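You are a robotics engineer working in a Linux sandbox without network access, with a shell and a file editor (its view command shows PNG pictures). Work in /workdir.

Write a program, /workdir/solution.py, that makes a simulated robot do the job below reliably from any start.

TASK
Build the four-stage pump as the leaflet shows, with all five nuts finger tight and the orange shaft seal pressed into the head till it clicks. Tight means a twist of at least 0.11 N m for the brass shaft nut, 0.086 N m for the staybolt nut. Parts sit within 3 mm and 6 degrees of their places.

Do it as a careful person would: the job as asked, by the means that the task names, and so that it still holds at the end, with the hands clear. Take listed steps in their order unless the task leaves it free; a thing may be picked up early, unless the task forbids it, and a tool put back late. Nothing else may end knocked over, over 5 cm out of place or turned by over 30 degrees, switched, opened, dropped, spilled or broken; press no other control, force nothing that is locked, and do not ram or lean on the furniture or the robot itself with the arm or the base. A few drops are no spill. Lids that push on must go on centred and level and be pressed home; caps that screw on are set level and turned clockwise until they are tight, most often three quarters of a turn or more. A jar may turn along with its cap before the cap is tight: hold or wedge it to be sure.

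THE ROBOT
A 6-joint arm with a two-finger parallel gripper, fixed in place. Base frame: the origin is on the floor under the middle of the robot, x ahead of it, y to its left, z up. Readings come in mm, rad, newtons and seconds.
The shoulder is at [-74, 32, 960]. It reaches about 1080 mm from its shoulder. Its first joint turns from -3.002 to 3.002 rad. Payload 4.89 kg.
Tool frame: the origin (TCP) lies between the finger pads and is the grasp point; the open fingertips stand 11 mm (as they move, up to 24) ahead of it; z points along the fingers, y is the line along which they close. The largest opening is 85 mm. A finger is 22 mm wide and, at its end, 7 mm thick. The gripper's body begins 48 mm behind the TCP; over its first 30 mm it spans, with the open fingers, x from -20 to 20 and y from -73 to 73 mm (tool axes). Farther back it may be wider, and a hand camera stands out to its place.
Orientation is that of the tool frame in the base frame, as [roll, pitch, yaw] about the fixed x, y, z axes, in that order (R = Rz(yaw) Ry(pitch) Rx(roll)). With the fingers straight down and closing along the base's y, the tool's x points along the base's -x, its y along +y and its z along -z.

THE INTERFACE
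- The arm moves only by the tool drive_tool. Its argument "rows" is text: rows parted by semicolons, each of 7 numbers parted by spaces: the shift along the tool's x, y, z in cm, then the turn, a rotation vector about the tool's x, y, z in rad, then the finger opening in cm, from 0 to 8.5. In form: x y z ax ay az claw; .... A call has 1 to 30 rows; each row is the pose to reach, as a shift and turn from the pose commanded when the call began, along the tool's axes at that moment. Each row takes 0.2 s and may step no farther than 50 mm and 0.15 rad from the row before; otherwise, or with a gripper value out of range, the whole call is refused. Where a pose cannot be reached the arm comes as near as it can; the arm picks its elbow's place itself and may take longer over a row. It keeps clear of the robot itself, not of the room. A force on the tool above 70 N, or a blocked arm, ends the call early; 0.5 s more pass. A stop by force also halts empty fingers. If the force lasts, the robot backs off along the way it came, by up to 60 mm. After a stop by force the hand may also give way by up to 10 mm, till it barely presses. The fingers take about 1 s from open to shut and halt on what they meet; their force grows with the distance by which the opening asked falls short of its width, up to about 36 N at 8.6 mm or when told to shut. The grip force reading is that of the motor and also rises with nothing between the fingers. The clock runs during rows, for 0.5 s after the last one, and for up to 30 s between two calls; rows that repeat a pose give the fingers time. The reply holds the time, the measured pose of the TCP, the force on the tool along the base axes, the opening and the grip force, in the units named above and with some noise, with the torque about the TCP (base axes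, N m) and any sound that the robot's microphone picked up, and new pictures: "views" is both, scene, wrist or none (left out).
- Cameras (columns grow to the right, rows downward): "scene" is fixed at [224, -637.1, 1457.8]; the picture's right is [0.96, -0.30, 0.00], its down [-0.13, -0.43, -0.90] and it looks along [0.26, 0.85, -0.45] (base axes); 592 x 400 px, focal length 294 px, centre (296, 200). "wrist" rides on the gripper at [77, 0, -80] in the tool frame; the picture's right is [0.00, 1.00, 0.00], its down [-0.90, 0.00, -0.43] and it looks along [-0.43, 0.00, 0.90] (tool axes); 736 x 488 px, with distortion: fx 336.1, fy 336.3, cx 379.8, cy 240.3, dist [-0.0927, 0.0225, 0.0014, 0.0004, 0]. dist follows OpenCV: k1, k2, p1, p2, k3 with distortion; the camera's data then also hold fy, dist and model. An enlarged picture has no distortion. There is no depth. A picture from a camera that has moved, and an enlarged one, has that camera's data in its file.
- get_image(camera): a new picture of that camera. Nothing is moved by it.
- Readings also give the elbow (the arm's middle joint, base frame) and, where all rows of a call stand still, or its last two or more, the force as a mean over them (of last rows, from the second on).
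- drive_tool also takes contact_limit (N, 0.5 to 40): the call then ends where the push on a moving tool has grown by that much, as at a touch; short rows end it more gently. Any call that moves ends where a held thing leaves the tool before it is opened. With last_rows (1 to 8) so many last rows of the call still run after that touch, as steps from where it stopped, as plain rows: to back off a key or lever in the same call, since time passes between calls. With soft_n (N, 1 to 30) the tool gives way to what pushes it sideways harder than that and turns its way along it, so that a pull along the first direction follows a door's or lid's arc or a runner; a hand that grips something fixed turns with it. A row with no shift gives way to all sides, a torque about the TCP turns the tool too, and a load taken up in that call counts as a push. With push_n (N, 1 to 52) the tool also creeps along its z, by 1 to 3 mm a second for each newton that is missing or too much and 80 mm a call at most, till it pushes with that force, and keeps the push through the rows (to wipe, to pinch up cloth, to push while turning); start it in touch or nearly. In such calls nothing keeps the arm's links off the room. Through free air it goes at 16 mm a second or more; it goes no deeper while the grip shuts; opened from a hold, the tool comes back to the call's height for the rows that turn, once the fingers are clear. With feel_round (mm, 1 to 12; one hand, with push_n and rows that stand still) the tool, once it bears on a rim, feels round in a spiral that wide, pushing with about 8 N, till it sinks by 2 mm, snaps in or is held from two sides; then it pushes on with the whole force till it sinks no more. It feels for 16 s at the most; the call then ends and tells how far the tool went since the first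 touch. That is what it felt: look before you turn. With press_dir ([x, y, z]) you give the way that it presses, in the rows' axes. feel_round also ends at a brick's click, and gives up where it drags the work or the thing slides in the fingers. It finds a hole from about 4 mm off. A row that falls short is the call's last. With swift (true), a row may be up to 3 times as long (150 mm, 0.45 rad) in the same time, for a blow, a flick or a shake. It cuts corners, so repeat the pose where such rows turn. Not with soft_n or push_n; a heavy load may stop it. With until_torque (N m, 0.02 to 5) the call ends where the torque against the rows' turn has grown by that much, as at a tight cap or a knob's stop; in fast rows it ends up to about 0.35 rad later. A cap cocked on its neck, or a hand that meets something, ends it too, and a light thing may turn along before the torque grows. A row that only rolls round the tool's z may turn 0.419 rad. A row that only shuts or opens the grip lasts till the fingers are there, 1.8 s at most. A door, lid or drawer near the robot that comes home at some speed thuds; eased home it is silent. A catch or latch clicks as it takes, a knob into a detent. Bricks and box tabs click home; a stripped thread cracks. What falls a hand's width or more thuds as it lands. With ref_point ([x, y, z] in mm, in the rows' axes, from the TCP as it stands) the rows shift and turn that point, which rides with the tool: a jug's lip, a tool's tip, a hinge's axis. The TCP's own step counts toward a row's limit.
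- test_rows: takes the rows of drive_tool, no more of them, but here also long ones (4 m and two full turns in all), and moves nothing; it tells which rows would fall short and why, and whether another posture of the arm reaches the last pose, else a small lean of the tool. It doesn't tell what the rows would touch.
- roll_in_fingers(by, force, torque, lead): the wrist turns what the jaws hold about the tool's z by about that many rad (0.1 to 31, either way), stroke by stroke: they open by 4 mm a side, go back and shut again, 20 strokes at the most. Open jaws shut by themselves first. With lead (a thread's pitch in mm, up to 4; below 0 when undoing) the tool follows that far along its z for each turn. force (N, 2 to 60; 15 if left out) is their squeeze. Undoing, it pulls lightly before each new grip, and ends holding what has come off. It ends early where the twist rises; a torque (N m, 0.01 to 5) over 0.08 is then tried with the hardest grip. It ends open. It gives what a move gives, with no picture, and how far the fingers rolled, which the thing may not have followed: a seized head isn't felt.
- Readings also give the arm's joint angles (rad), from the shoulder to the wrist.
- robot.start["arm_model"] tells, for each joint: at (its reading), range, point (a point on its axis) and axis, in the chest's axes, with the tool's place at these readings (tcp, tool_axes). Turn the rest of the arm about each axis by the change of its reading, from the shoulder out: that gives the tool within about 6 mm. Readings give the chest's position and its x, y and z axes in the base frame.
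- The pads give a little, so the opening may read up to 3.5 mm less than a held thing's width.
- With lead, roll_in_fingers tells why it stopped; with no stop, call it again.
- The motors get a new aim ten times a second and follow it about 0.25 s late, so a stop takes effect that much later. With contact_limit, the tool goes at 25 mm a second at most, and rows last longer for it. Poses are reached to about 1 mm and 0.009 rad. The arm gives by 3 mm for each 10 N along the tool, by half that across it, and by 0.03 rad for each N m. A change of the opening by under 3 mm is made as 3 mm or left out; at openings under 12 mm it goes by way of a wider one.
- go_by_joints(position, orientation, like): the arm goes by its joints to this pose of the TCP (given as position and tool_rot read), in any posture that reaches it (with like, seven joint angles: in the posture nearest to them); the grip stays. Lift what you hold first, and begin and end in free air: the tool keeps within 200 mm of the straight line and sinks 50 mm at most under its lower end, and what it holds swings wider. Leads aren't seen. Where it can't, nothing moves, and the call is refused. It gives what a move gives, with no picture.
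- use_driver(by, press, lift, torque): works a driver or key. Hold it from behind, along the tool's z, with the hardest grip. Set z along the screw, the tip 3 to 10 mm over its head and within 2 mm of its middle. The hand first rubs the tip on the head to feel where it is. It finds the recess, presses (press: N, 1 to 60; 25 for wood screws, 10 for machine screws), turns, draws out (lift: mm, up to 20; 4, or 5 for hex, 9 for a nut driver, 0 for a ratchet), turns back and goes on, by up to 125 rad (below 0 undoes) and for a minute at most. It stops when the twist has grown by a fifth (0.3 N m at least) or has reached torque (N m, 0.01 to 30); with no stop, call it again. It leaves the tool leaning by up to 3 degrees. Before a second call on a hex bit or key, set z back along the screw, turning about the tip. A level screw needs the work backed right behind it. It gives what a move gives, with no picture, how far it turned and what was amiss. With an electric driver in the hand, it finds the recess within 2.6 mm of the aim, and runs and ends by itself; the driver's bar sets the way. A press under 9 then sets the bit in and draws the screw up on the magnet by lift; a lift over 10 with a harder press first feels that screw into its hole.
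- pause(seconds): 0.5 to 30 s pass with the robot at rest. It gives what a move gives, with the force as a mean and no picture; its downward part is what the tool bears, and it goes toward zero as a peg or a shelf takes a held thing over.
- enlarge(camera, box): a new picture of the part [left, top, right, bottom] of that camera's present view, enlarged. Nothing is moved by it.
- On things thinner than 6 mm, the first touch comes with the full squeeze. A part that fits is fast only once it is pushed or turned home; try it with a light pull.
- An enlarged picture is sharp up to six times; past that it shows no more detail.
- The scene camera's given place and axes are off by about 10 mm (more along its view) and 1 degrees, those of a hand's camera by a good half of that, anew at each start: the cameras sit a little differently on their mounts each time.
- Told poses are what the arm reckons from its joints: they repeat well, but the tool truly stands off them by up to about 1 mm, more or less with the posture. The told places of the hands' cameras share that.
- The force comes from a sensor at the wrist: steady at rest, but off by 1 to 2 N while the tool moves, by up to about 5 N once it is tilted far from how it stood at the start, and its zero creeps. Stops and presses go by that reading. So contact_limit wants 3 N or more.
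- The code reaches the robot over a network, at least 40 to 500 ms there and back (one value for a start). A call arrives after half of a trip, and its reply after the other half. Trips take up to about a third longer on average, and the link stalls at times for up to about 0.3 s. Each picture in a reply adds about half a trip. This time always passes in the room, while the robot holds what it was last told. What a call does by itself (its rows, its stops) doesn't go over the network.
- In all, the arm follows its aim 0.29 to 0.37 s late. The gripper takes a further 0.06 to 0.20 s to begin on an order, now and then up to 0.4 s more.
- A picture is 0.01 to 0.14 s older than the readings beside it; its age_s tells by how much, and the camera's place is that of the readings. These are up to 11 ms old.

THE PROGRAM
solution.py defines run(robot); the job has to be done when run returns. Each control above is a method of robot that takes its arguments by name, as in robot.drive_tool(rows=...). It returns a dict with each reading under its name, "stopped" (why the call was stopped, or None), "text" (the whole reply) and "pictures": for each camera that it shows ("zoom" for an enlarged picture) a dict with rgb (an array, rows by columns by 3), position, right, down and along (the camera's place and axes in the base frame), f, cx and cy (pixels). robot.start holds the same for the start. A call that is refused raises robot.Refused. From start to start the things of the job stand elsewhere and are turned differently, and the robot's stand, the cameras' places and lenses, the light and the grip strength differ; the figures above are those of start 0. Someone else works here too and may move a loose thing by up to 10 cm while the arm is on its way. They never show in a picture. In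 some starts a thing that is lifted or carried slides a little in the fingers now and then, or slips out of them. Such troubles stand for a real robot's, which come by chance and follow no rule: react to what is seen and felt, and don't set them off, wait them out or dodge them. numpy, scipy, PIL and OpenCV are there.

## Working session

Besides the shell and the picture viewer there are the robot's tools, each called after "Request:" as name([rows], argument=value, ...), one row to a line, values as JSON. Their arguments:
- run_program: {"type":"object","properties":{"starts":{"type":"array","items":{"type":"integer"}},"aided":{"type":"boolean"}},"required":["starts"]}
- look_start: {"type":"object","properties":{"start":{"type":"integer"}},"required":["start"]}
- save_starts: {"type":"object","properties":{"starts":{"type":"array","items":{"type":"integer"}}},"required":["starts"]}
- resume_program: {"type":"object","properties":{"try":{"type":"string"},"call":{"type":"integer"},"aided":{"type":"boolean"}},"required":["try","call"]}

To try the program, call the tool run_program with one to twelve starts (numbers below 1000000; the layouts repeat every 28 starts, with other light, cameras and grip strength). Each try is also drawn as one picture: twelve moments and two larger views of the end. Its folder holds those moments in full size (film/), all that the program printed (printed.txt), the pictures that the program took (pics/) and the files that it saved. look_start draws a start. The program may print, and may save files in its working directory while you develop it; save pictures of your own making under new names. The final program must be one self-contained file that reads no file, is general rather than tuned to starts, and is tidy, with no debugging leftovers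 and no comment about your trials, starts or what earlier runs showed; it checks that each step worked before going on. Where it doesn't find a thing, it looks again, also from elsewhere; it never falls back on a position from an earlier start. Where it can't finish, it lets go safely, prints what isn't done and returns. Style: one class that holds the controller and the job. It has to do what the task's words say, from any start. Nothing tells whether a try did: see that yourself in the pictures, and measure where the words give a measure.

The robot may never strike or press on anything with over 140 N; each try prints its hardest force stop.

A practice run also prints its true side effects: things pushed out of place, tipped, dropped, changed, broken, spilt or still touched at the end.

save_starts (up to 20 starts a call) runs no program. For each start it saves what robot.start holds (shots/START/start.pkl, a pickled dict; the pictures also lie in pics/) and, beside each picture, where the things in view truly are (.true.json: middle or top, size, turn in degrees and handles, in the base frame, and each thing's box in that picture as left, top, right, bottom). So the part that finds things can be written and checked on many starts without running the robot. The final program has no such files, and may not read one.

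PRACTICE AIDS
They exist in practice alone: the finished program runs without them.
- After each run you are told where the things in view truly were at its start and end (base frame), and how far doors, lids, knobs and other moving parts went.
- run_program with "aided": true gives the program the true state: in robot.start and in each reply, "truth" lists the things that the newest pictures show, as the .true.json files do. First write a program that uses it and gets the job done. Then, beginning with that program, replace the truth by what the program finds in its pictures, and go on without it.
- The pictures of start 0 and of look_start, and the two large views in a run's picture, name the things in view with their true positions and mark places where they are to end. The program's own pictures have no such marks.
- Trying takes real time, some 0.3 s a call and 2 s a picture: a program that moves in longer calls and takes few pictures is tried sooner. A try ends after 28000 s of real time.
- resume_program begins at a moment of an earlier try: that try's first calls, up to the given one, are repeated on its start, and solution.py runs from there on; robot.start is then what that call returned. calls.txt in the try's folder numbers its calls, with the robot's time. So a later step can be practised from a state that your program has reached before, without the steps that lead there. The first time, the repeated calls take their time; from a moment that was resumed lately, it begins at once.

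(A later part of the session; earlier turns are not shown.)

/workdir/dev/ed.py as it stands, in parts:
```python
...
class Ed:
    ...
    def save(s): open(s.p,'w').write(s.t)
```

Request:
run_program(starts=[96,97,98,99,100,101,102,103,104,105,106,107])

```text
start 96: the program ran to its end; ended at 2341 s after 681 calls; force stops 0; side effects: none; picture: runs/060_start96/film.png
truly, at the start (base frame, mm): stage chamber middle [938.0, 66.0, 753.0], turned -71.0 degrees; stage impeller middle [965.0, -95.0, 746.0], turned -116.0 degrees; spacer sleeve middle [780.0, -163.0, 745.0], turned -176.0 degrees; stage chamber middle [795.0, 157.0, 753.0], turned 40.0 degrees; stage impeller middle [783.0, -412.0, 746.0], turned -40.0 degrees; spacer sleeve middle [962.0, -21.0, 745.0], turned -20.0 degrees; stage chamber middle [646.0, 27.0, 753.0], turned -159.0 degrees; stage impeller middle [712.0, -248.0, 746.0], turned 131.0 degrees; spacer sleeve middle [677.0, 213.0, 745.0], turned 110.0 degrees; stage chamber middle [710.0, 391.0, 753.0], turned -56.0 degrees; stage impeller middle [575.0, -131.0, 746.0], turned -83.0 degrees; outer jacket middle [848.0, 438.0, 786.0], turned -74.0 degrees; pump head middle [925.0, -315.0, 752.0], turned -173.0 degrees; brass shaft nut middle [612.0, 141.0, 745.0], turned 123.0 degrees; orange shaft seal middle [967.0, -415.0, 745.0], turned 114.0 degrees; staybolt nut middle [851.0, -175.0, 745.0], turned -27.0 degrees
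truly, at the end (base frame, mm): outer jacket middle [765.0, -50.0, 829.0], turned -97.0 degrees; pump head middle [765.0, -50.0, 884.0], turned -90.0 degrees; orange shaft seal middle [765.0, -50.0, 897.0], turned 168.0 degrees; staybolt nut middle [725.0, -10.0, 889.0], turned 134.0 degrees; staybolt nut middle [805.0, -10.0, 889.0], turned -173.0 degrees; staybolt nut middle [725.0, -90.0, 889.0], turned 131.0 degrees; staybolt nut middle [805.0, -90.0, 889.0], turned 1.0 degrees; leaflet middle [1129.0, 47.0, 873.0], turned -88.0 degrees
Trying again: the seal slipped out of the fingers
The pump is built.

start 97: the program ran to its end; ended at 2101 s after 628 calls; force stops 0; side effects: none; picture: runs/060_start97/film.png
truly, at the start (base frame, mm): stage chamber middle [555.0, 601.0, 753.0], turned -179.0 degrees; stage impeller middle [554.0, 419.0, 746.0], turned -45.0 degrees; stage chamber middle [359.0, 849.0, 753.0], turned -34.0 degrees; stage impeller middle [543.0, 285.0, 746.0], turned -59.0 degrees; stage chamber middle [294.0, 593.0, 753.0], turned -33.0 degrees; stage impeller middle [428.0, 323.0, 746.0], turned 101.0 degrees; spacer sleeve middle [334.0, 398.0, 745.0], turned 179.0 degrees; stage chamber middle [215.0, 692.0, 753.0], turned -1.0 degrees; stage impeller middle [739.0, 132.0, 746.0], turned 65.0 degrees; outer jacket middle [211.0, 933.0, 786.0], turned 104.0 degrees; pump head middle [673.0, 499.0, 752.0], turned 139.0 degrees; brass shaft nut middle [159.0, 528.0, 745.0], turned 26.0 degrees; orange shaft seal middle [683.0, 367.0, 745.0], turned 1.0 degrees; staybolt nut middle [633.0, 318.0, 745.0], turned -85.0 degrees; staybolt nut middle [767.0, 298.0, 745.0], turned -95.0 degrees; staybolt nut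 middle [500.0, 206.0, 745.0], turned 96.0 degrees
truly, at the end (base frame, mm): outer jacket middle [435.0, 506.0, 829.0], turned -11.0 degrees; pump head middle [435.0, 506.0, 884.0], turned 135.0 degrees; orange shaft seal middle [435.0, 506.0, 897.0], turned 23.0 degrees; staybolt nut middle [491.0, 506.0, 889.0], turned 49.0 degrees; staybolt nut middle [435.0, 449.0, 889.0], turned 57.0 degrees; staybolt nut middle [435.0, 562.0, 889.0], turned -130.0 degrees; staybolt nut middle [378.0, 506.0, 889.0], turned 120.0 degrees; leaflet middle [667.0, 800.0, 873.0], turned -39.0 degrees
Trying again: the impeller slipped out of the fingers
Trying again: the staybolt nut slipped out of the fingers
The pump is built.

start 98: the program ran to its end; ended at 1956 s after 636 calls; force stops 0; side effects: none; picture: runs/060_start98/film.png
truly, at the start (base frame, mm): stage chamber middle [200.0, 674.0, 753.0], turned 35.0 degrees; stage impeller middle [640.0, 547.0, 746.0], turned 21.0 degrees; spacer sleeve middle [420.0, 407.0, 745.0], turned -59.0 degrees; stage chamber middle [304.0, 838.0, 753.0], turned 134.0 degrees; stage impeller middle [741.0, 358.0, 746.0], turned -127.0 degrees; spacer sleeve middle [53.0, 859.0, 745.0], turned 76.0 degrees; stage chamber middle [265.0, 483.0, 753.0], turned 159.0 degrees; stage impeller middle [170.0, 547.0, 746.0], turned 75.0 degrees; spacer sleeve middle [309.0, 717.0, 745.0], turned 99.0 degrees; stage chamber middle [111.0, 759.0, 753.0], turned -125.0 degrees; stage impeller middle [490.0, 334.0, 746.0], turned -113.0 degrees; outer jacket middle [185.0, 975.0, 786.0], turned 123.0 degrees; pump head middle [465.0, 702.0, 752.0], turned -80.0 degrees; brass shaft nut middle [402.0, 827.0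, 745.0], turned 52.0 degrees; orange shaft seal middle [484.0, 484.0, 745.0], turned 3.0 degrees; staybolt nut middle [759.0, 520.0, 745.0], turned 110.0 degrees
truly, at the end (base frame, mm): outer jacket middle [364.0, 576.0, 829.0], turned 94.0 degrees; pump head middle [364.0, 576.0, 884.0], turned -45.0 degrees; orange shaft seal middle [364.0, 576.0, 897.0], turned 5.0 degrees; staybolt nut middle [364.0, 520.0, 889.0], turned -126.0 degrees; staybolt nut middle [308.0, 576.0, 889.0], turned 58.0 degrees; staybolt nut middle [421.0, 576.0, 889.0], turned -12.0 degrees; staybolt nut middle [364.0, 633.0, 889.0], turned 170.0 degrees
The pump is built.

start 99: the program ran to its end; ended at 2299 s after 694 calls; force stops 0; side effects: none; picture: runs/060_start99/film.png
truly, at the start (base frame, mm): stage chamber middle [458.0, 764.0, 753.0], turned 79.0 degrees; stage impeller middle [618.0, 793.0, 746.0], turned 139.0 degrees; spacer sleeve middle [479.0, 400.0, 745.0], turned -79.0 degrees; stage chamber middle [411.0, 896.0, 753.0], turned -78.0 degrees; stage impeller middle [409.0, 457.0, 746.0], turned 170.0 degrees; spacer sleeve middle [319.0, 543.0, 745.0], turned 137.0 degrees; stage chamber middle [281.0, 622.0, 753.0], turned 71.0 degrees; stage impeller middle [632.0, 317.0, 746.0], turned 18.0 degrees; spacer sleeve middle [90.0, 837.0, 745.0], turned 80.0 degrees; stage chamber middle [195.0, 746.0, 753.0], turned 75.0 degrees; stage impeller middle [629.0, 446.0, 746.0], turned -44.0 degrees; outer jacket middle [235.0, 937.0, 786.0], turned 70.0 degrees; pump head middle [686.0, 560.0, 752.0], turned -59.0 degrees; brass shaft nut middle [340.0, 681.0, 745.0], turned 95.0 degrees; orange shaft seal middle [546.0,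 512.0, 745.0], turned -27.0 degrees; staybolt nut middle [784.0, 249.0, 745.0], turned 15.0 degrees
truly, at the end (base frame, mm): outer jacket middle [470.0, 612.0, 829.0], turned 25.0 degrees; pump head middle [471.0, 612.0, 884.0], turned -45.0 degrees; orange shaft seal middle [471.0, 612.0, 897.0], turned -69.0 degrees; staybolt nut middle [414.0, 612.0, 889.0], turned 177.0 degrees; staybolt nut middle [470.0, 668.0, 889.0], turned -130.0 degrees; staybolt nut middle [527.0, 612.0, 889.0], turned 51.0 degrees; staybolt nut middle [470.0, 555.0, 889.0], turned -3.0 degrees
Trying again: the grip missed the chamber
Trying again: the fingers were stopped above the staybolt nut
The pump is built.

start 100: the program ran to its end; ended at 2058 s after 654 calls; force stops 0; side effects: none; picture: runs/060_start100/film.png
truly, at the start (base frame, mm): stage chamber middle [641.0, 640.0, 753.0], turned 146.0 degrees; stage impeller middle [523.0, 750.0, 746.0], turned 106.0 degrees; spacer sleeve middle [561.0, 663.0, 745.0], turned -22.0 degrees; stage chamber middle [324.0, 942.0, 753.0], turned -138.0 degrees; stage impeller middle [825.0, 389.0, 746.0], turned -72.0 degrees; spacer sleeve middle [254.0, 581.0, 745.0], turned -159.0 degrees; stage chamber middle [429.0, 675.0, 753.0], turned 148.0 degrees; stage impeller middle [678.0, 291.0, 746.0], turned -66.0 degrees; spacer sleeve middle [285.0, 650.0, 745.0], turned 108.0 degrees; stage chamber middle [102.0, 731.0, 753.0], turned 171.0 degrees; stage impeller middle [341.0, 382.0, 746.0], turned 96.0 degrees; outer jacket middle [249.0, 804.0, 786.0], turned 28.0 degrees; pump head middle [731.0, 540.0, 752.0], turned -143.0 degrees; brass shaft nut middle [165.0, 646.0, 745.0], turned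 -164.0 degrees; orange shaft seal middle [476.0, 340.0, 745.0], turned 46.0 degrees; staybolt nut middle [521.0, 413.0, 745.0], turned 156.0 degrees
truly, at the end (base frame, mm): outer jacket middle [470.0, 541.0, 829.0], turned -5.0 degrees; pump head middle [470.0, 541.0, 884.0], turned -135.0 degrees; orange shaft seal middle [470.0, 541.0, 897.0], turned 70.0 degrees; staybolt nut middle [527.0, 541.0, 889.0], turned -72.0 degrees; staybolt nut middle [470.0, 484.0, 889.0], turned 174.0 degrees; staybolt nut middle [414.0, 541.0, 889.0], turned -122.0 degrees; staybolt nut middle [470.0, 598.0, 889.0], turned -8.0 degrees
The pump is built.

start 101: the program ran to its end; ended at 2312 s after 663 calls; force stops 0; side effects: none; picture: runs/060_start101/film.png
truly, at the start (base frame, mm): stage chamber middle [166.0, 597.0, 753.0], turned 0.0 degrees; stage impeller middle [609.0, 664.0, 746.0], turned 27.0 degrees; stage chamber middle [346.0, 852.0, 753.0], turned -12.0 degrees; stage impeller middle [429.0, 378.0, 746.0], turned -159.0 degrees; spacer sleeve middle [558.0, 608.0, 745.0], turned -39.0 degrees; stage chamber middle [453.0, 732.0, 753.0], turned 45.0 degrees; stage impeller middle [810.0, 258.0, 746.0], turned 109.0 degrees; stage chamber middle [297.0, 642.0, 753.0], turned 38.0 degrees; stage impeller middle [598.0, 201.0, 746.0], turned -2.0 degrees; outer jacket middle [260.0, 957.0, 786.0], turned -175.0 degrees; pump head middle [650.0, 412.0, 752.0], turned 71.0 degrees; orange shaft seal middle [723.0, 505.0, 745.0], turned 4.0 degrees; staybolt nut middle [604.0, 296.0, 745.0], turned -1.0 degrees; staybolt nut middle [733.0, 330.0, 745.0], turned 140.0 degrees; staybolt nut middle [652.0, 547.0, 745.0],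 turned -110.0 degrees
truly, at the end (base frame, mm): outer jacket middle [470.0, 541.0, 829.0], turned 168.0 degrees; pump head middle [470.0, 542.0, 884.0], turned 135.0 degrees; orange shaft seal middle [470.0, 542.0, 897.0], turned 24.0 degrees; staybolt nut middle [527.0, 541.0, 889.0], turned 169.0 degrees; staybolt nut middle [413.0, 541.0, 889.0], turned -63.0 degrees; staybolt nut middle [470.0, 598.0, 889.0], turned 52.0 degrees; staybolt nut middle [470.0, 485.0, 889.0], turned -2.0 degrees; leaflet middle [739.0, 803.0, 873.0], turned -50.0 degrees
Trying again: the grip missed the chamber
The pump is built.

start 102: the program ran to its end; ended at 2151 s after 697 calls; force stops 0; side effects: none; picture: runs/060_start102/film.png
truly, at the start (base frame, mm): stage chamber middle [431.0, 672.0, 753.0], turned 128.0 degrees; stage impeller middle [504.0, 277.0, 746.0], turned 26.0 degrees; spacer sleeve middle [265.0, 426.0, 745.0], turned 63.0 degrees; stage chamber middle [189.0, 750.0, 753.0], turned 40.0 degrees; stage impeller middle [610.0, 345.0, 746.0], turned 176.0 degrees; spacer sleeve middle [279.0, 643.0, 745.0], turned -58.0 degrees; stage chamber middle [365.0, 797.0, 753.0], turned 69.0 degrees; stage impeller middle [889.0, 262.0, 746.0], turned -45.0 degrees; spacer sleeve middle [345.0, 525.0, 745.0], turned -66.0 degrees; stage chamber middle [578.0, 612.0, 753.0], turned 64.0 degrees; stage impeller middle [786.0, 292.0, 746.0], turned 80.0 degrees; outer jacket middle [352.0, 979.0, 786.0], turned 33.0 degrees; pump head middle [713.0, 496.0, 752.0], turned -55.0 degrees; brass shaft nut middle [325.0, 573.0, 745.0], turned 46.0 degrees; orange shaft seal middle [738.0, 356.0, 745.0], turned 123.0 degrees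; staybolt nut middle [597.0, 252.0, 745.0], turned 171.0 degrees
truly, at the end (base frame, mm): outer jacket middle [470.0, 470.0, 829.0], turned 9.0 degrees; pump head middle [471.0, 470.0, 884.0], turned -45.0 degrees; orange shaft seal middle [471.0, 470.0, 897.0], turned 151.0 degrees; staybolt nut middle [470.0, 414.0, 889.0], turned -7.0 degrees; staybolt nut middle [527.0, 470.0, 889.0], turned -13.0 degrees; staybolt nut middle [470.0, 527.0, 889.0], turned -131.0 degrees; staybolt nut middle [414.0, 470.0, 889.0], turned 117.0 degrees
Trying again: the grip missed the staybolt nut
The pump is built.

start 103: the program ran to its end; ended at 2311 s after 703 calls; force stops 0; side effects: none; picture: runs/060_start103/film.png
truly, at the start (base frame, mm): stage chamber middle [794.0, -545.0, 753.0], turned -102.0 degrees; stage impeller middle [387.0, -483.0, 746.0], turned -146.0 degrees; spacer sleeve middle [670.0, -309.0, 745.0], turned -138.0 degrees; stage chamber middle [930.0, -423.0, 753.0], turned 112.0 degrees; stage impeller middle [465.0, -419.0, 746.0], turned 4.0 degrees; spacer sleeve middle [650.0, -218.0, 745.0], turned -16.0 degrees; stage chamber middle [689.0, -453.0, 753.0], turned 114.0 degrees; stage impeller middle [309.0, -848.0, 746.0], turned 116.0 degrees; spacer sleeve middle [709.0, -184.0, 745.0], turned -116.0 degrees; stage chamber middle [570.0, -367.0, 753.0], turned -35.0 degrees; stage impeller middle [298.0, -616.0, 746.0], turned -51.0 degrees; outer jacket middle [975.0, -223.0, 786.0], turned -144.0 degrees; pump head middle [649.0, -668.0, 752.0], turned 64.0 degrees; brass shaft nut middle [791.0, -215.0, 745.0], turned -59.0 degrees; orange shaft seal middle [482.0, -759.0, 745.0], turned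 -106.0 degrees; staybolt nut middle [148.0, -743.0, 745.0], turned -150.0 degrees
truly, at the end (base frame, mm): outer jacket middle [541.0, -541.0, 829.0], turned 112.0 degrees; pump head middle [541.0, -541.0, 884.0], turned 45.0 degrees; orange shaft seal middle [541.0, -541.0, 897.0], turned -82.0 degrees; staybolt nut middle [541.0, -597.0, 889.0], turned -41.0 degrees; staybolt nut middle [484.0, -541.0, 889.0], turned 27.0 degrees; staybolt nut middle [598.0, -541.0, 889.0], turned 20.0 degrees; staybolt nut middle [541.0, -484.0, 889.0], turned 30.0 degrees; leaflet middle [796.0, -801.0, 873.0], turned -138.0 degrees
Trying again: the impeller slipped out of the fingers
Trying again: the impeller slipped out of the fingers
The pump is built.

start 104: the program ran to its end; ended at 2105 s after 651 calls; force stops 0; side effects: none; picture: runs/060_start104/film.png
truly, at the start (base frame, mm): stage chamber middle [708.0, 562.0, 753.0], turned 27.0 degrees; stage impeller middle [654.0, 235.0, 746.0], turned -174.0 degrees; spacer sleeve middle [466.0, 456.0, 745.0], turned -153.0 degrees; stage chamber middle [537.0, 778.0, 753.0], turned -71.0 degrees; stage impeller middle [773.0, 280.0, 746.0], turned 127.0 degrees; spacer sleeve middle [414.0, 506.0, 745.0], turned -54.0 degrees; stage chamber middle [463.0, 609.0, 753.0], turned -61.0 degrees; stage impeller middle [554.0, 332.0, 746.0], turned -14.0 degrees; stage chamber middle [328.0, 738.0, 753.0], turned -6.0 degrees; stage impeller middle [728.0, 164.0, 746.0], turned -48.0 degrees; outer jacket middle [291.0, 888.0, 786.0], turned -13.0 degrees; pump head middle [796.0, 446.0, 752.0], turned 112.0 degrees; brass shaft nut middle [386.0, 798.0, 745.0], turned -159.0 degrees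; orange shaft seal middle [910.0, 419.0, 745.0], turned -16.0 degrees; staybolt nut middle [916.0, 344.0, 745.0], turned 6.0 degrees; staybolt nut middle [920.0, 294.0, 745.0], turned -146.0 degrees
truly, at the end (base frame, mm): outer jacket middle [576.0, 506.0, 829.0], turned -68.0 degrees; pump head middle [577.0, 506.0, 884.0], turned 135.0 degrees; orange shaft seal middle [577.0, 506.0, 897.0], turned 19.0 degrees; staybolt nut middle [576.0, 562.0, 889.0], turned 173.0 degrees; staybolt nut middle [520.0, 506.0, 889.0], turned -1.0 degrees; staybolt nut middle [633.0, 506.0, 889.0], turned 171.0 degrees; staybolt nut middle [576.0, 449.0, 889.0], turned -62.0 degrees
Trying again: the chamber isn't where it was
The pump is built.

start 105: the program ran to its end; ended at 2003 s after 651 calls; force stops 0; side effects: none; picture: runs/060_start105/film.png
truly, at the start (base frame, mm): stage chamber middle [592.0, 58.0, 753.0], turned 129.0 degrees; stage impeller middle [548.0, -262.0, 746.0], turned 47.0 degrees; spacer sleeve middle [755.0, 21.0, 745.0], turned 25.0 degrees; stage chamber middle [626.0, 172.0, 753.0], turned -85.0 degrees; stage impeller middle [678.0, -577.0, 746.0], turned -170.0 degrees; spacer sleeve middle [338.0, -90.0, 745.0], turned -3.0 degrees; stage chamber middle [469.0, 103.0, 753.0], turned 87.0 degrees; stage impeller middle [647.0, -97.0, 746.0], turned 143.0 degrees; spacer sleeve middle [815.0, 194.0, 745.0], turned 162.0 degrees; stage chamber middle [359.0, 114.0, 753.0], turned 137.0 degrees; stage impeller middle [406.0, -561.0, 746.0], turned -25.0 degrees; outer jacket middle [539.0, 402.0, 786.0], turned 101.0 degrees; pump head middle [678.0, -271.0, 752.0], turned 140.0 degrees; brass shaft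 nut middle [546.0, 315.0, 745.0], turned 1.0 degrees; orange shaft seal middle [346.0, -139.0, 745.0], turned -125.0 degrees; staybolt nut middle [423.0, -426.0, 745.0], turned 147.0 degrees
truly, at the end (base frame, mm): outer jacket middle [515.0, -100.0, 829.0], turned 70.0 degrees; pump head middle [515.0, -100.0, 884.0], turned -180.0 degrees; orange shaft seal middle [515.0, -100.0, 897.0], turned -74.0 degrees; staybolt nut middle [555.0, -140.0, 889.0], turned 5.0 degrees; staybolt nut middle [555.0, -60.0, 889.0], turned 122.0 degrees; staybolt nut middle [475.0, -140.0, 889.0], turned -108.0 degrees; staybolt nut middle [475.0, -60.0, 889.0], turned 131.0 degrees
The pump is built.

start 106: the program ran to its end; ended at 2074 s after 646 calls; force stops 0; side effects: none; picture: runs/060_start106/film.png
truly, at the start (base frame, mm): stage chamber middle [255.0, 583.0, 753.0], turned -40.0 degrees; stage impeller middle [546.0, 392.0, 746.0], turned -112.0 degrees; spacer sleeve middle [207.0, 656.0, 745.0], turned 56.0 degrees; stage chamber middle [319.0, 776.0, 753.0], turned -124.0 degrees; stage impeller middle [774.0, 176.0, 746.0], turned 166.0 degrees; spacer sleeve middle [299.0, 656.0, 745.0], turned -52.0 degrees; stage chamber middle [506.0, 682.0, 753.0], turned 101.0 degrees; stage impeller middle [459.0, 317.0, 746.0], turned -39.0 degrees; spacer sleeve middle [38.0, 816.0, 745.0], turned 47.0 degrees; stage chamber middle [79.0, 706.0, 753.0], turned 98.0 degrees; stage impeller middle [567.0, 259.0, 746.0], turned 63.0 degrees; outer jacket middle [214.0, 938.0, 786.0], turned -16.0 degrees; pump head middle [679.0, 436.0, 752.0], turned -51.0 degrees; brass shaft nut middle [462.0, 762.0, 745.0], turned -167.0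 degrees; orange shaft seal middle [745.0, 375.0, 745.0], turned -148.0 degrees; staybolt nut middle [550.0, 604.0, 745.0], turned -162.0 degrees
truly, at the end (base frame, mm): outer jacket middle [435.0, 506.0, 829.0], turned -58.0 degrees; pump head middle [435.0, 506.0, 884.0], turned -45.0 degrees; orange shaft seal middle [435.0, 506.0, 897.0], turned -123.0 degrees; staybolt nut middle [435.0, 449.0, 889.0], turned 56.0 degrees; staybolt nut middle [435.0, 562.0, 889.0], turned -10.0 degrees; staybolt nut middle [491.0, 506.0, 889.0], turned 49.0 degrees; staybolt nut middle [378.0, 506.0, 889.0], turned 119.0 degrees
Trying again: the staybolt nut slipped out of the fingers
The pump is built.

start 107: the program ran to its end; ended at 2167 s after 662 calls; force stops 0; side effects: none; picture: runs/060_start107/film.png
truly, at the start (base frame, mm): stage chamber middle [683.0, -4.0, 753.0], turned 62.0 degrees; stage impeller middle [395.0, -362.0, 746.0], turned -23.0 degrees; spacer sleeve middle [365.0, -18.0, 745.0], turned 138.0 degrees; stage chamber middle [434.0, 309.0, 753.0], turned 42.0 degrees; stage impeller middle [482.0, -621.0, 746.0], turned -93.0 degrees; spacer sleeve middle [668.0, -160.0, 745.0], turned 162.0 degrees; stage chamber middle [505.0, 155.0, 753.0], turned -134.0 degrees; stage impeller middle [488.0, -290.0, 746.0], turned -99.0 degrees; spacer sleeve middle [787.0, 171.0, 745.0], turned 79.0 degrees; stage chamber middle [623.0, 164.0, 753.0], turned 167.0 degrees; stage impeller middle [730.0, -448.0, 746.0], turned -161.0 degrees; outer jacket middle [715.0, 356.0, 786.0], turned 151.0 degrees; pump head middle [622.0, -258.0, 752.0], turned 23.0 degrees; brass shaft nut middle [688.0, 78.0, 745.0],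 turned -172.0 degrees; orange shaft seal middle [641.0, -107.0, 745.0], turned 53.0 degrees; staybolt nut middle [389.0, -236.0, 745.0], turned 169.0 degrees
truly, at the end (base frame, mm): outer jacket middle [515.0, -100.0, 829.0], turned 129.0 degrees; pump head middle [515.0, -100.0, 884.0], turned 90.0 degrees; orange shaft seal middle [515.0, -100.0, 897.0], turned 4.0 degrees; staybolt nut middle [475.0, -60.0, 889.0], turned 14.0 degrees; staybolt nut middle [555.0, -60.0, 889.0], turned 67.0 degrees; staybolt nut middle [475.0, -140.0, 889.0], turned 9.0 degrees; staybolt nut middle [555.0, -140.0, 889.0], turned -119.0 degrees
Trying again: the jacket isn't where it was
The pump is built.
```

View /workdir/runs/060_start96/film.png

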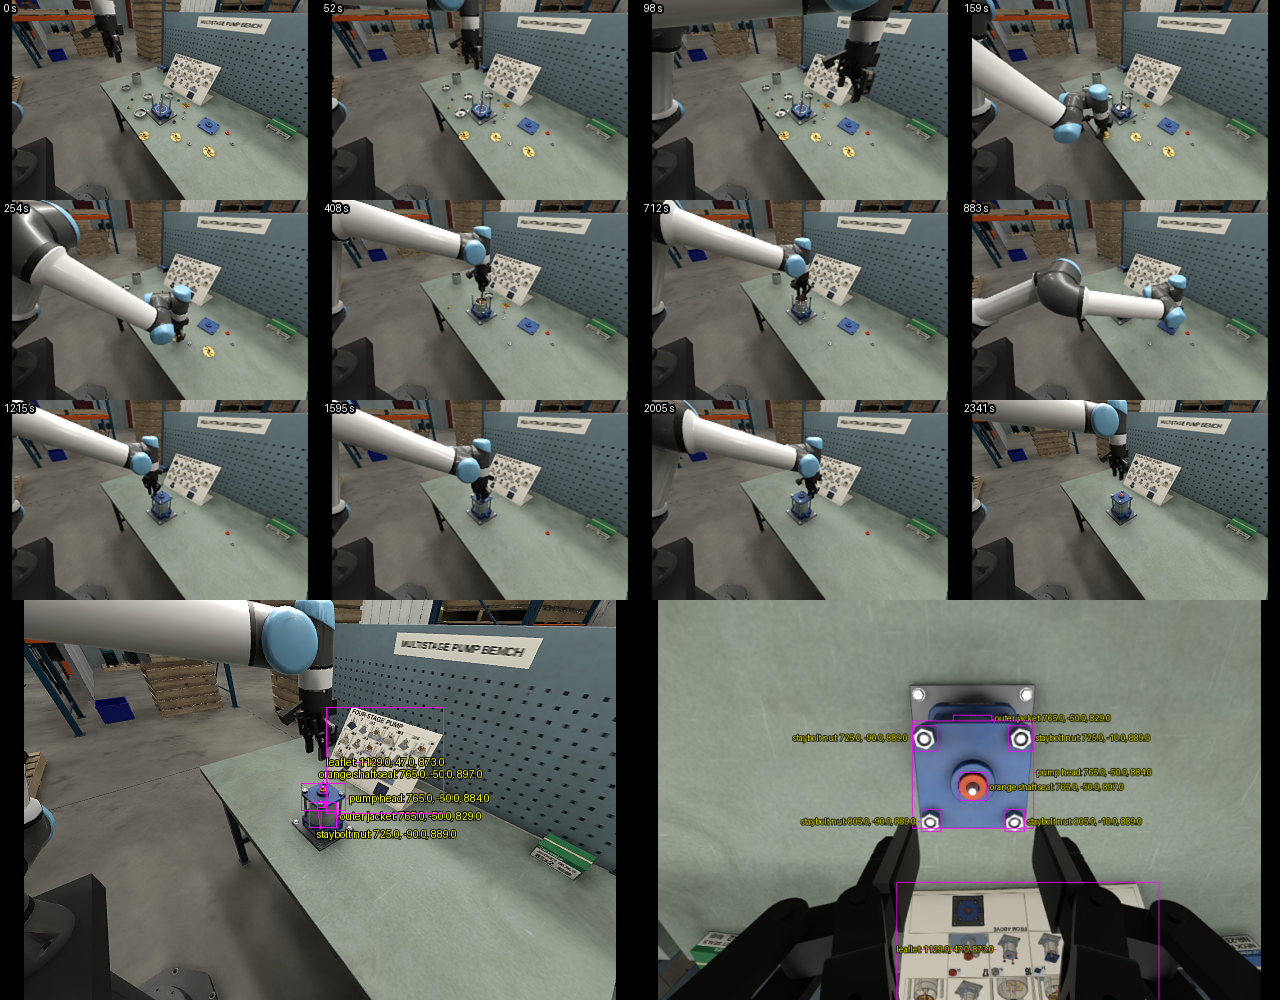

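```bash
cd /workdir && cmp solution.py dev/pump.py && cp solution.py dev/final_060.py; ls runs/060_start96 runs/060_start96/film; tail -5 runs/060_start96/calls.txt | cut -c1-250; for d in runs/060_start*; do echo $d $(grep -c -i "thud" $d/calls.txt) $(grep -c -i "snap" $d/calls.txt) $(grep -c -i "crack" $d/calls.txt) $(ls $d/pics/*.png | wc -l); done; cat runs/060_start*/printed.txt | sort | uniq -c
```

```text
runs/060_start96:
calls.txt
film
film.png
pics
printed.txt
solution.py

runs/060_start96/film:
00_0s.png
01_52s.png
02_98s.png
03_159s.png
04_254s.png
05_408s.png
06_712s.png
07_883s.png
08_1215s.png
09_1595s.png
10_2005s.png
11_2341s.png
677 2334.5 s drive_tool
678 2335.9 s drive_tool
679 2337.9 s drive_tool
680 2338.3 s enlarge
681 2340.3 s drive_tool
runs/060_start100 0 0 0 127
runs/060_start101 0 0 0 132
runs/060_start102 0 0 0 157
runs/060_start103 0 0 0 143
runs/060_start104 0 0 0 134
runs/060_start105 0 0 0 125
runs/060_start106 0 0 0 135
runs/060_start107 0 0 0 156
runs/060_start96 0 0 0 135
runs/060_start97 0 0 0 137
runs/060_start98 0 0 0 125
runs/060_start99 0 0 0 137
     12 The pump is built.
      1 Trying again: the chamber isn't where it was
      1 Trying again: the fingers were stopped above the staybolt nut
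      2 Trying again: the grip missed the chamber
      1 Trying again: the grip missed the staybolt nut
      3 Trying again: the impeller slipped out of the fingers
      1 Trying again: the jacket isn't where it was
      1 Trying again: the seal slipped out of the fingers
      2 Trying again: the staybolt nut slipped out of the fingers
```

```bash
cd /workdir && python3 - <<'E'
from PIL import Image, ImageDraw
out=Image.new('RGB',(1920,1120))
for i,n in enumerate(range(96,108)):
    im=Image.open(f'runs/060_start{n}/film.png').convert('RGB')
    a=im.crop((120,640,620,1000)).resize((390,280)); b=im.crop((830,640,1110,920)).resize((250,280))
    x,y=(i%3)*640,(i//3)*280
    out.paste(a,(x,y)); out.paste(b,(x+390,y)); ImageDraw.Draw(out).text((x+4,y+4),str(n),fill='white')
out.save('dev/ends060.png')
E
```

```text
(no output)
```

View /workdir/dev/ends060.png

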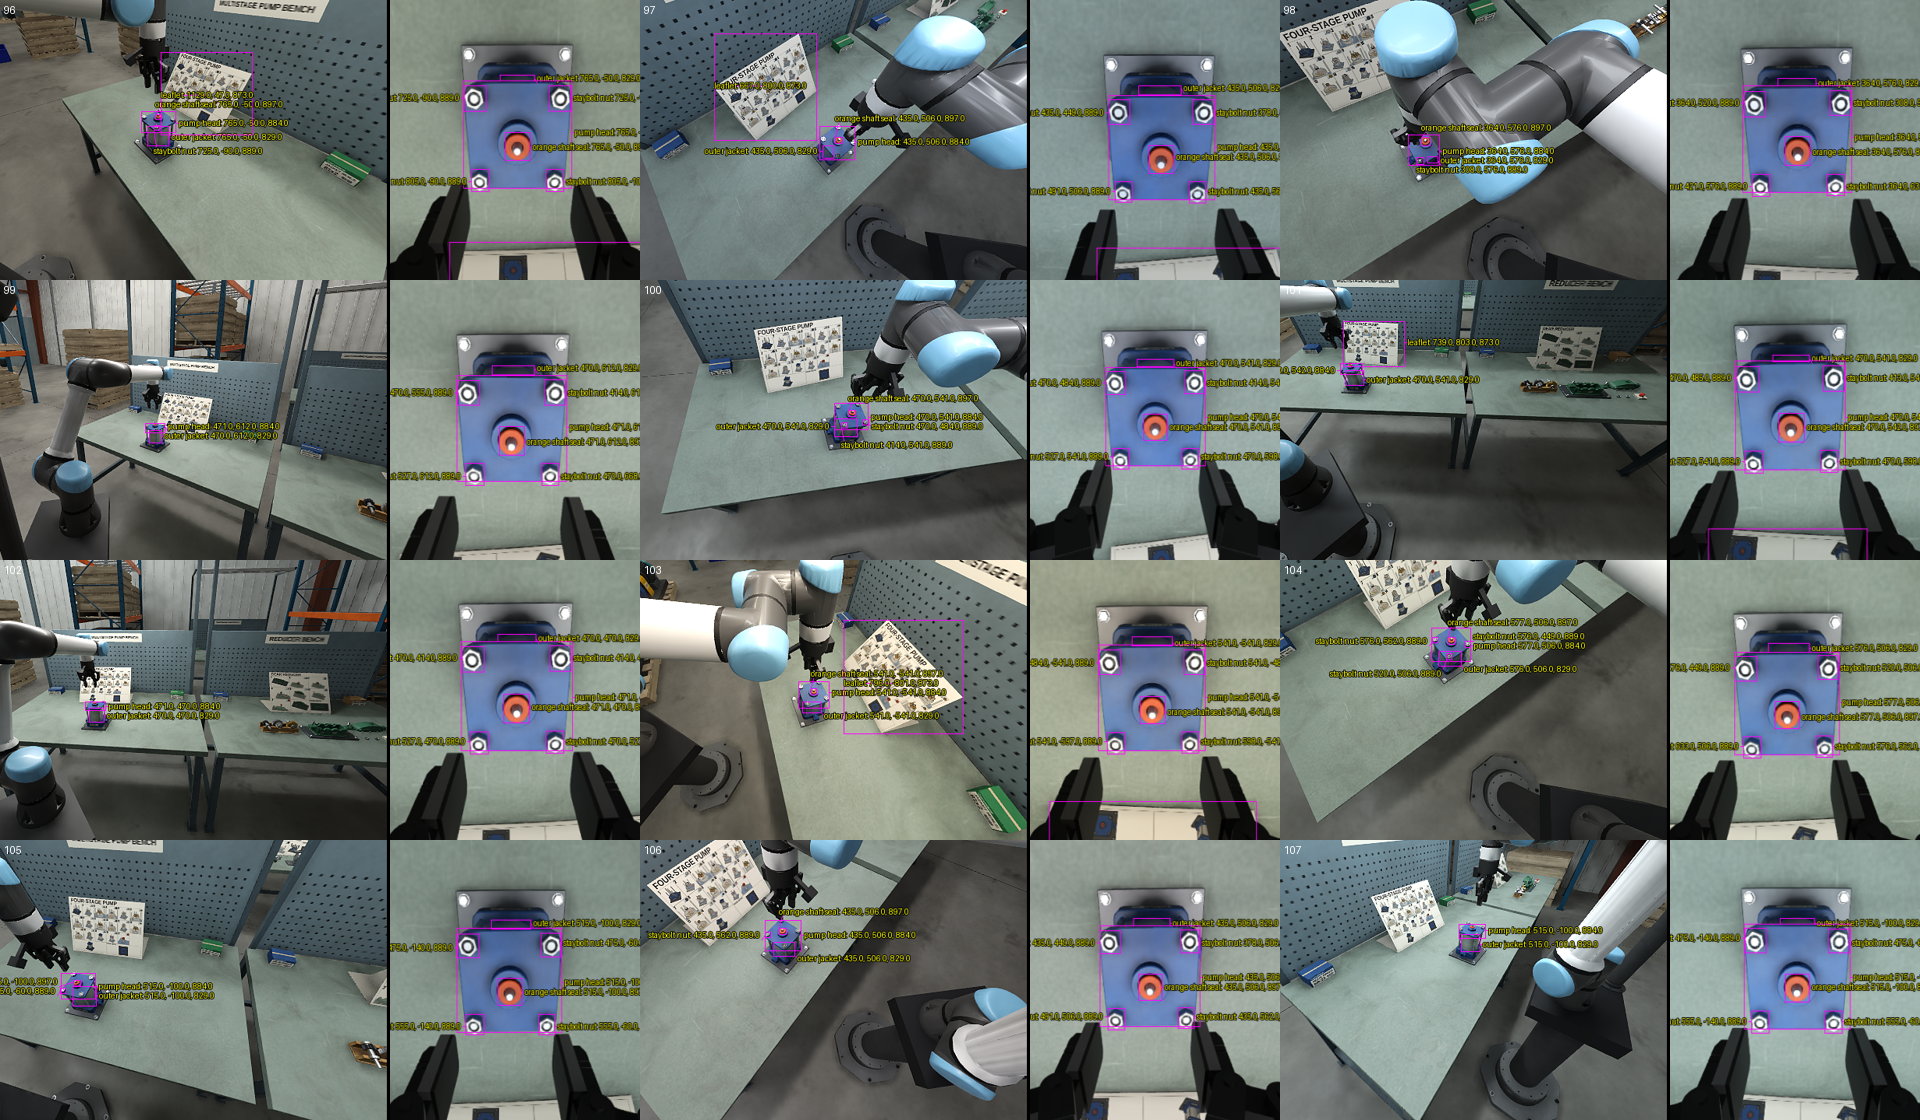

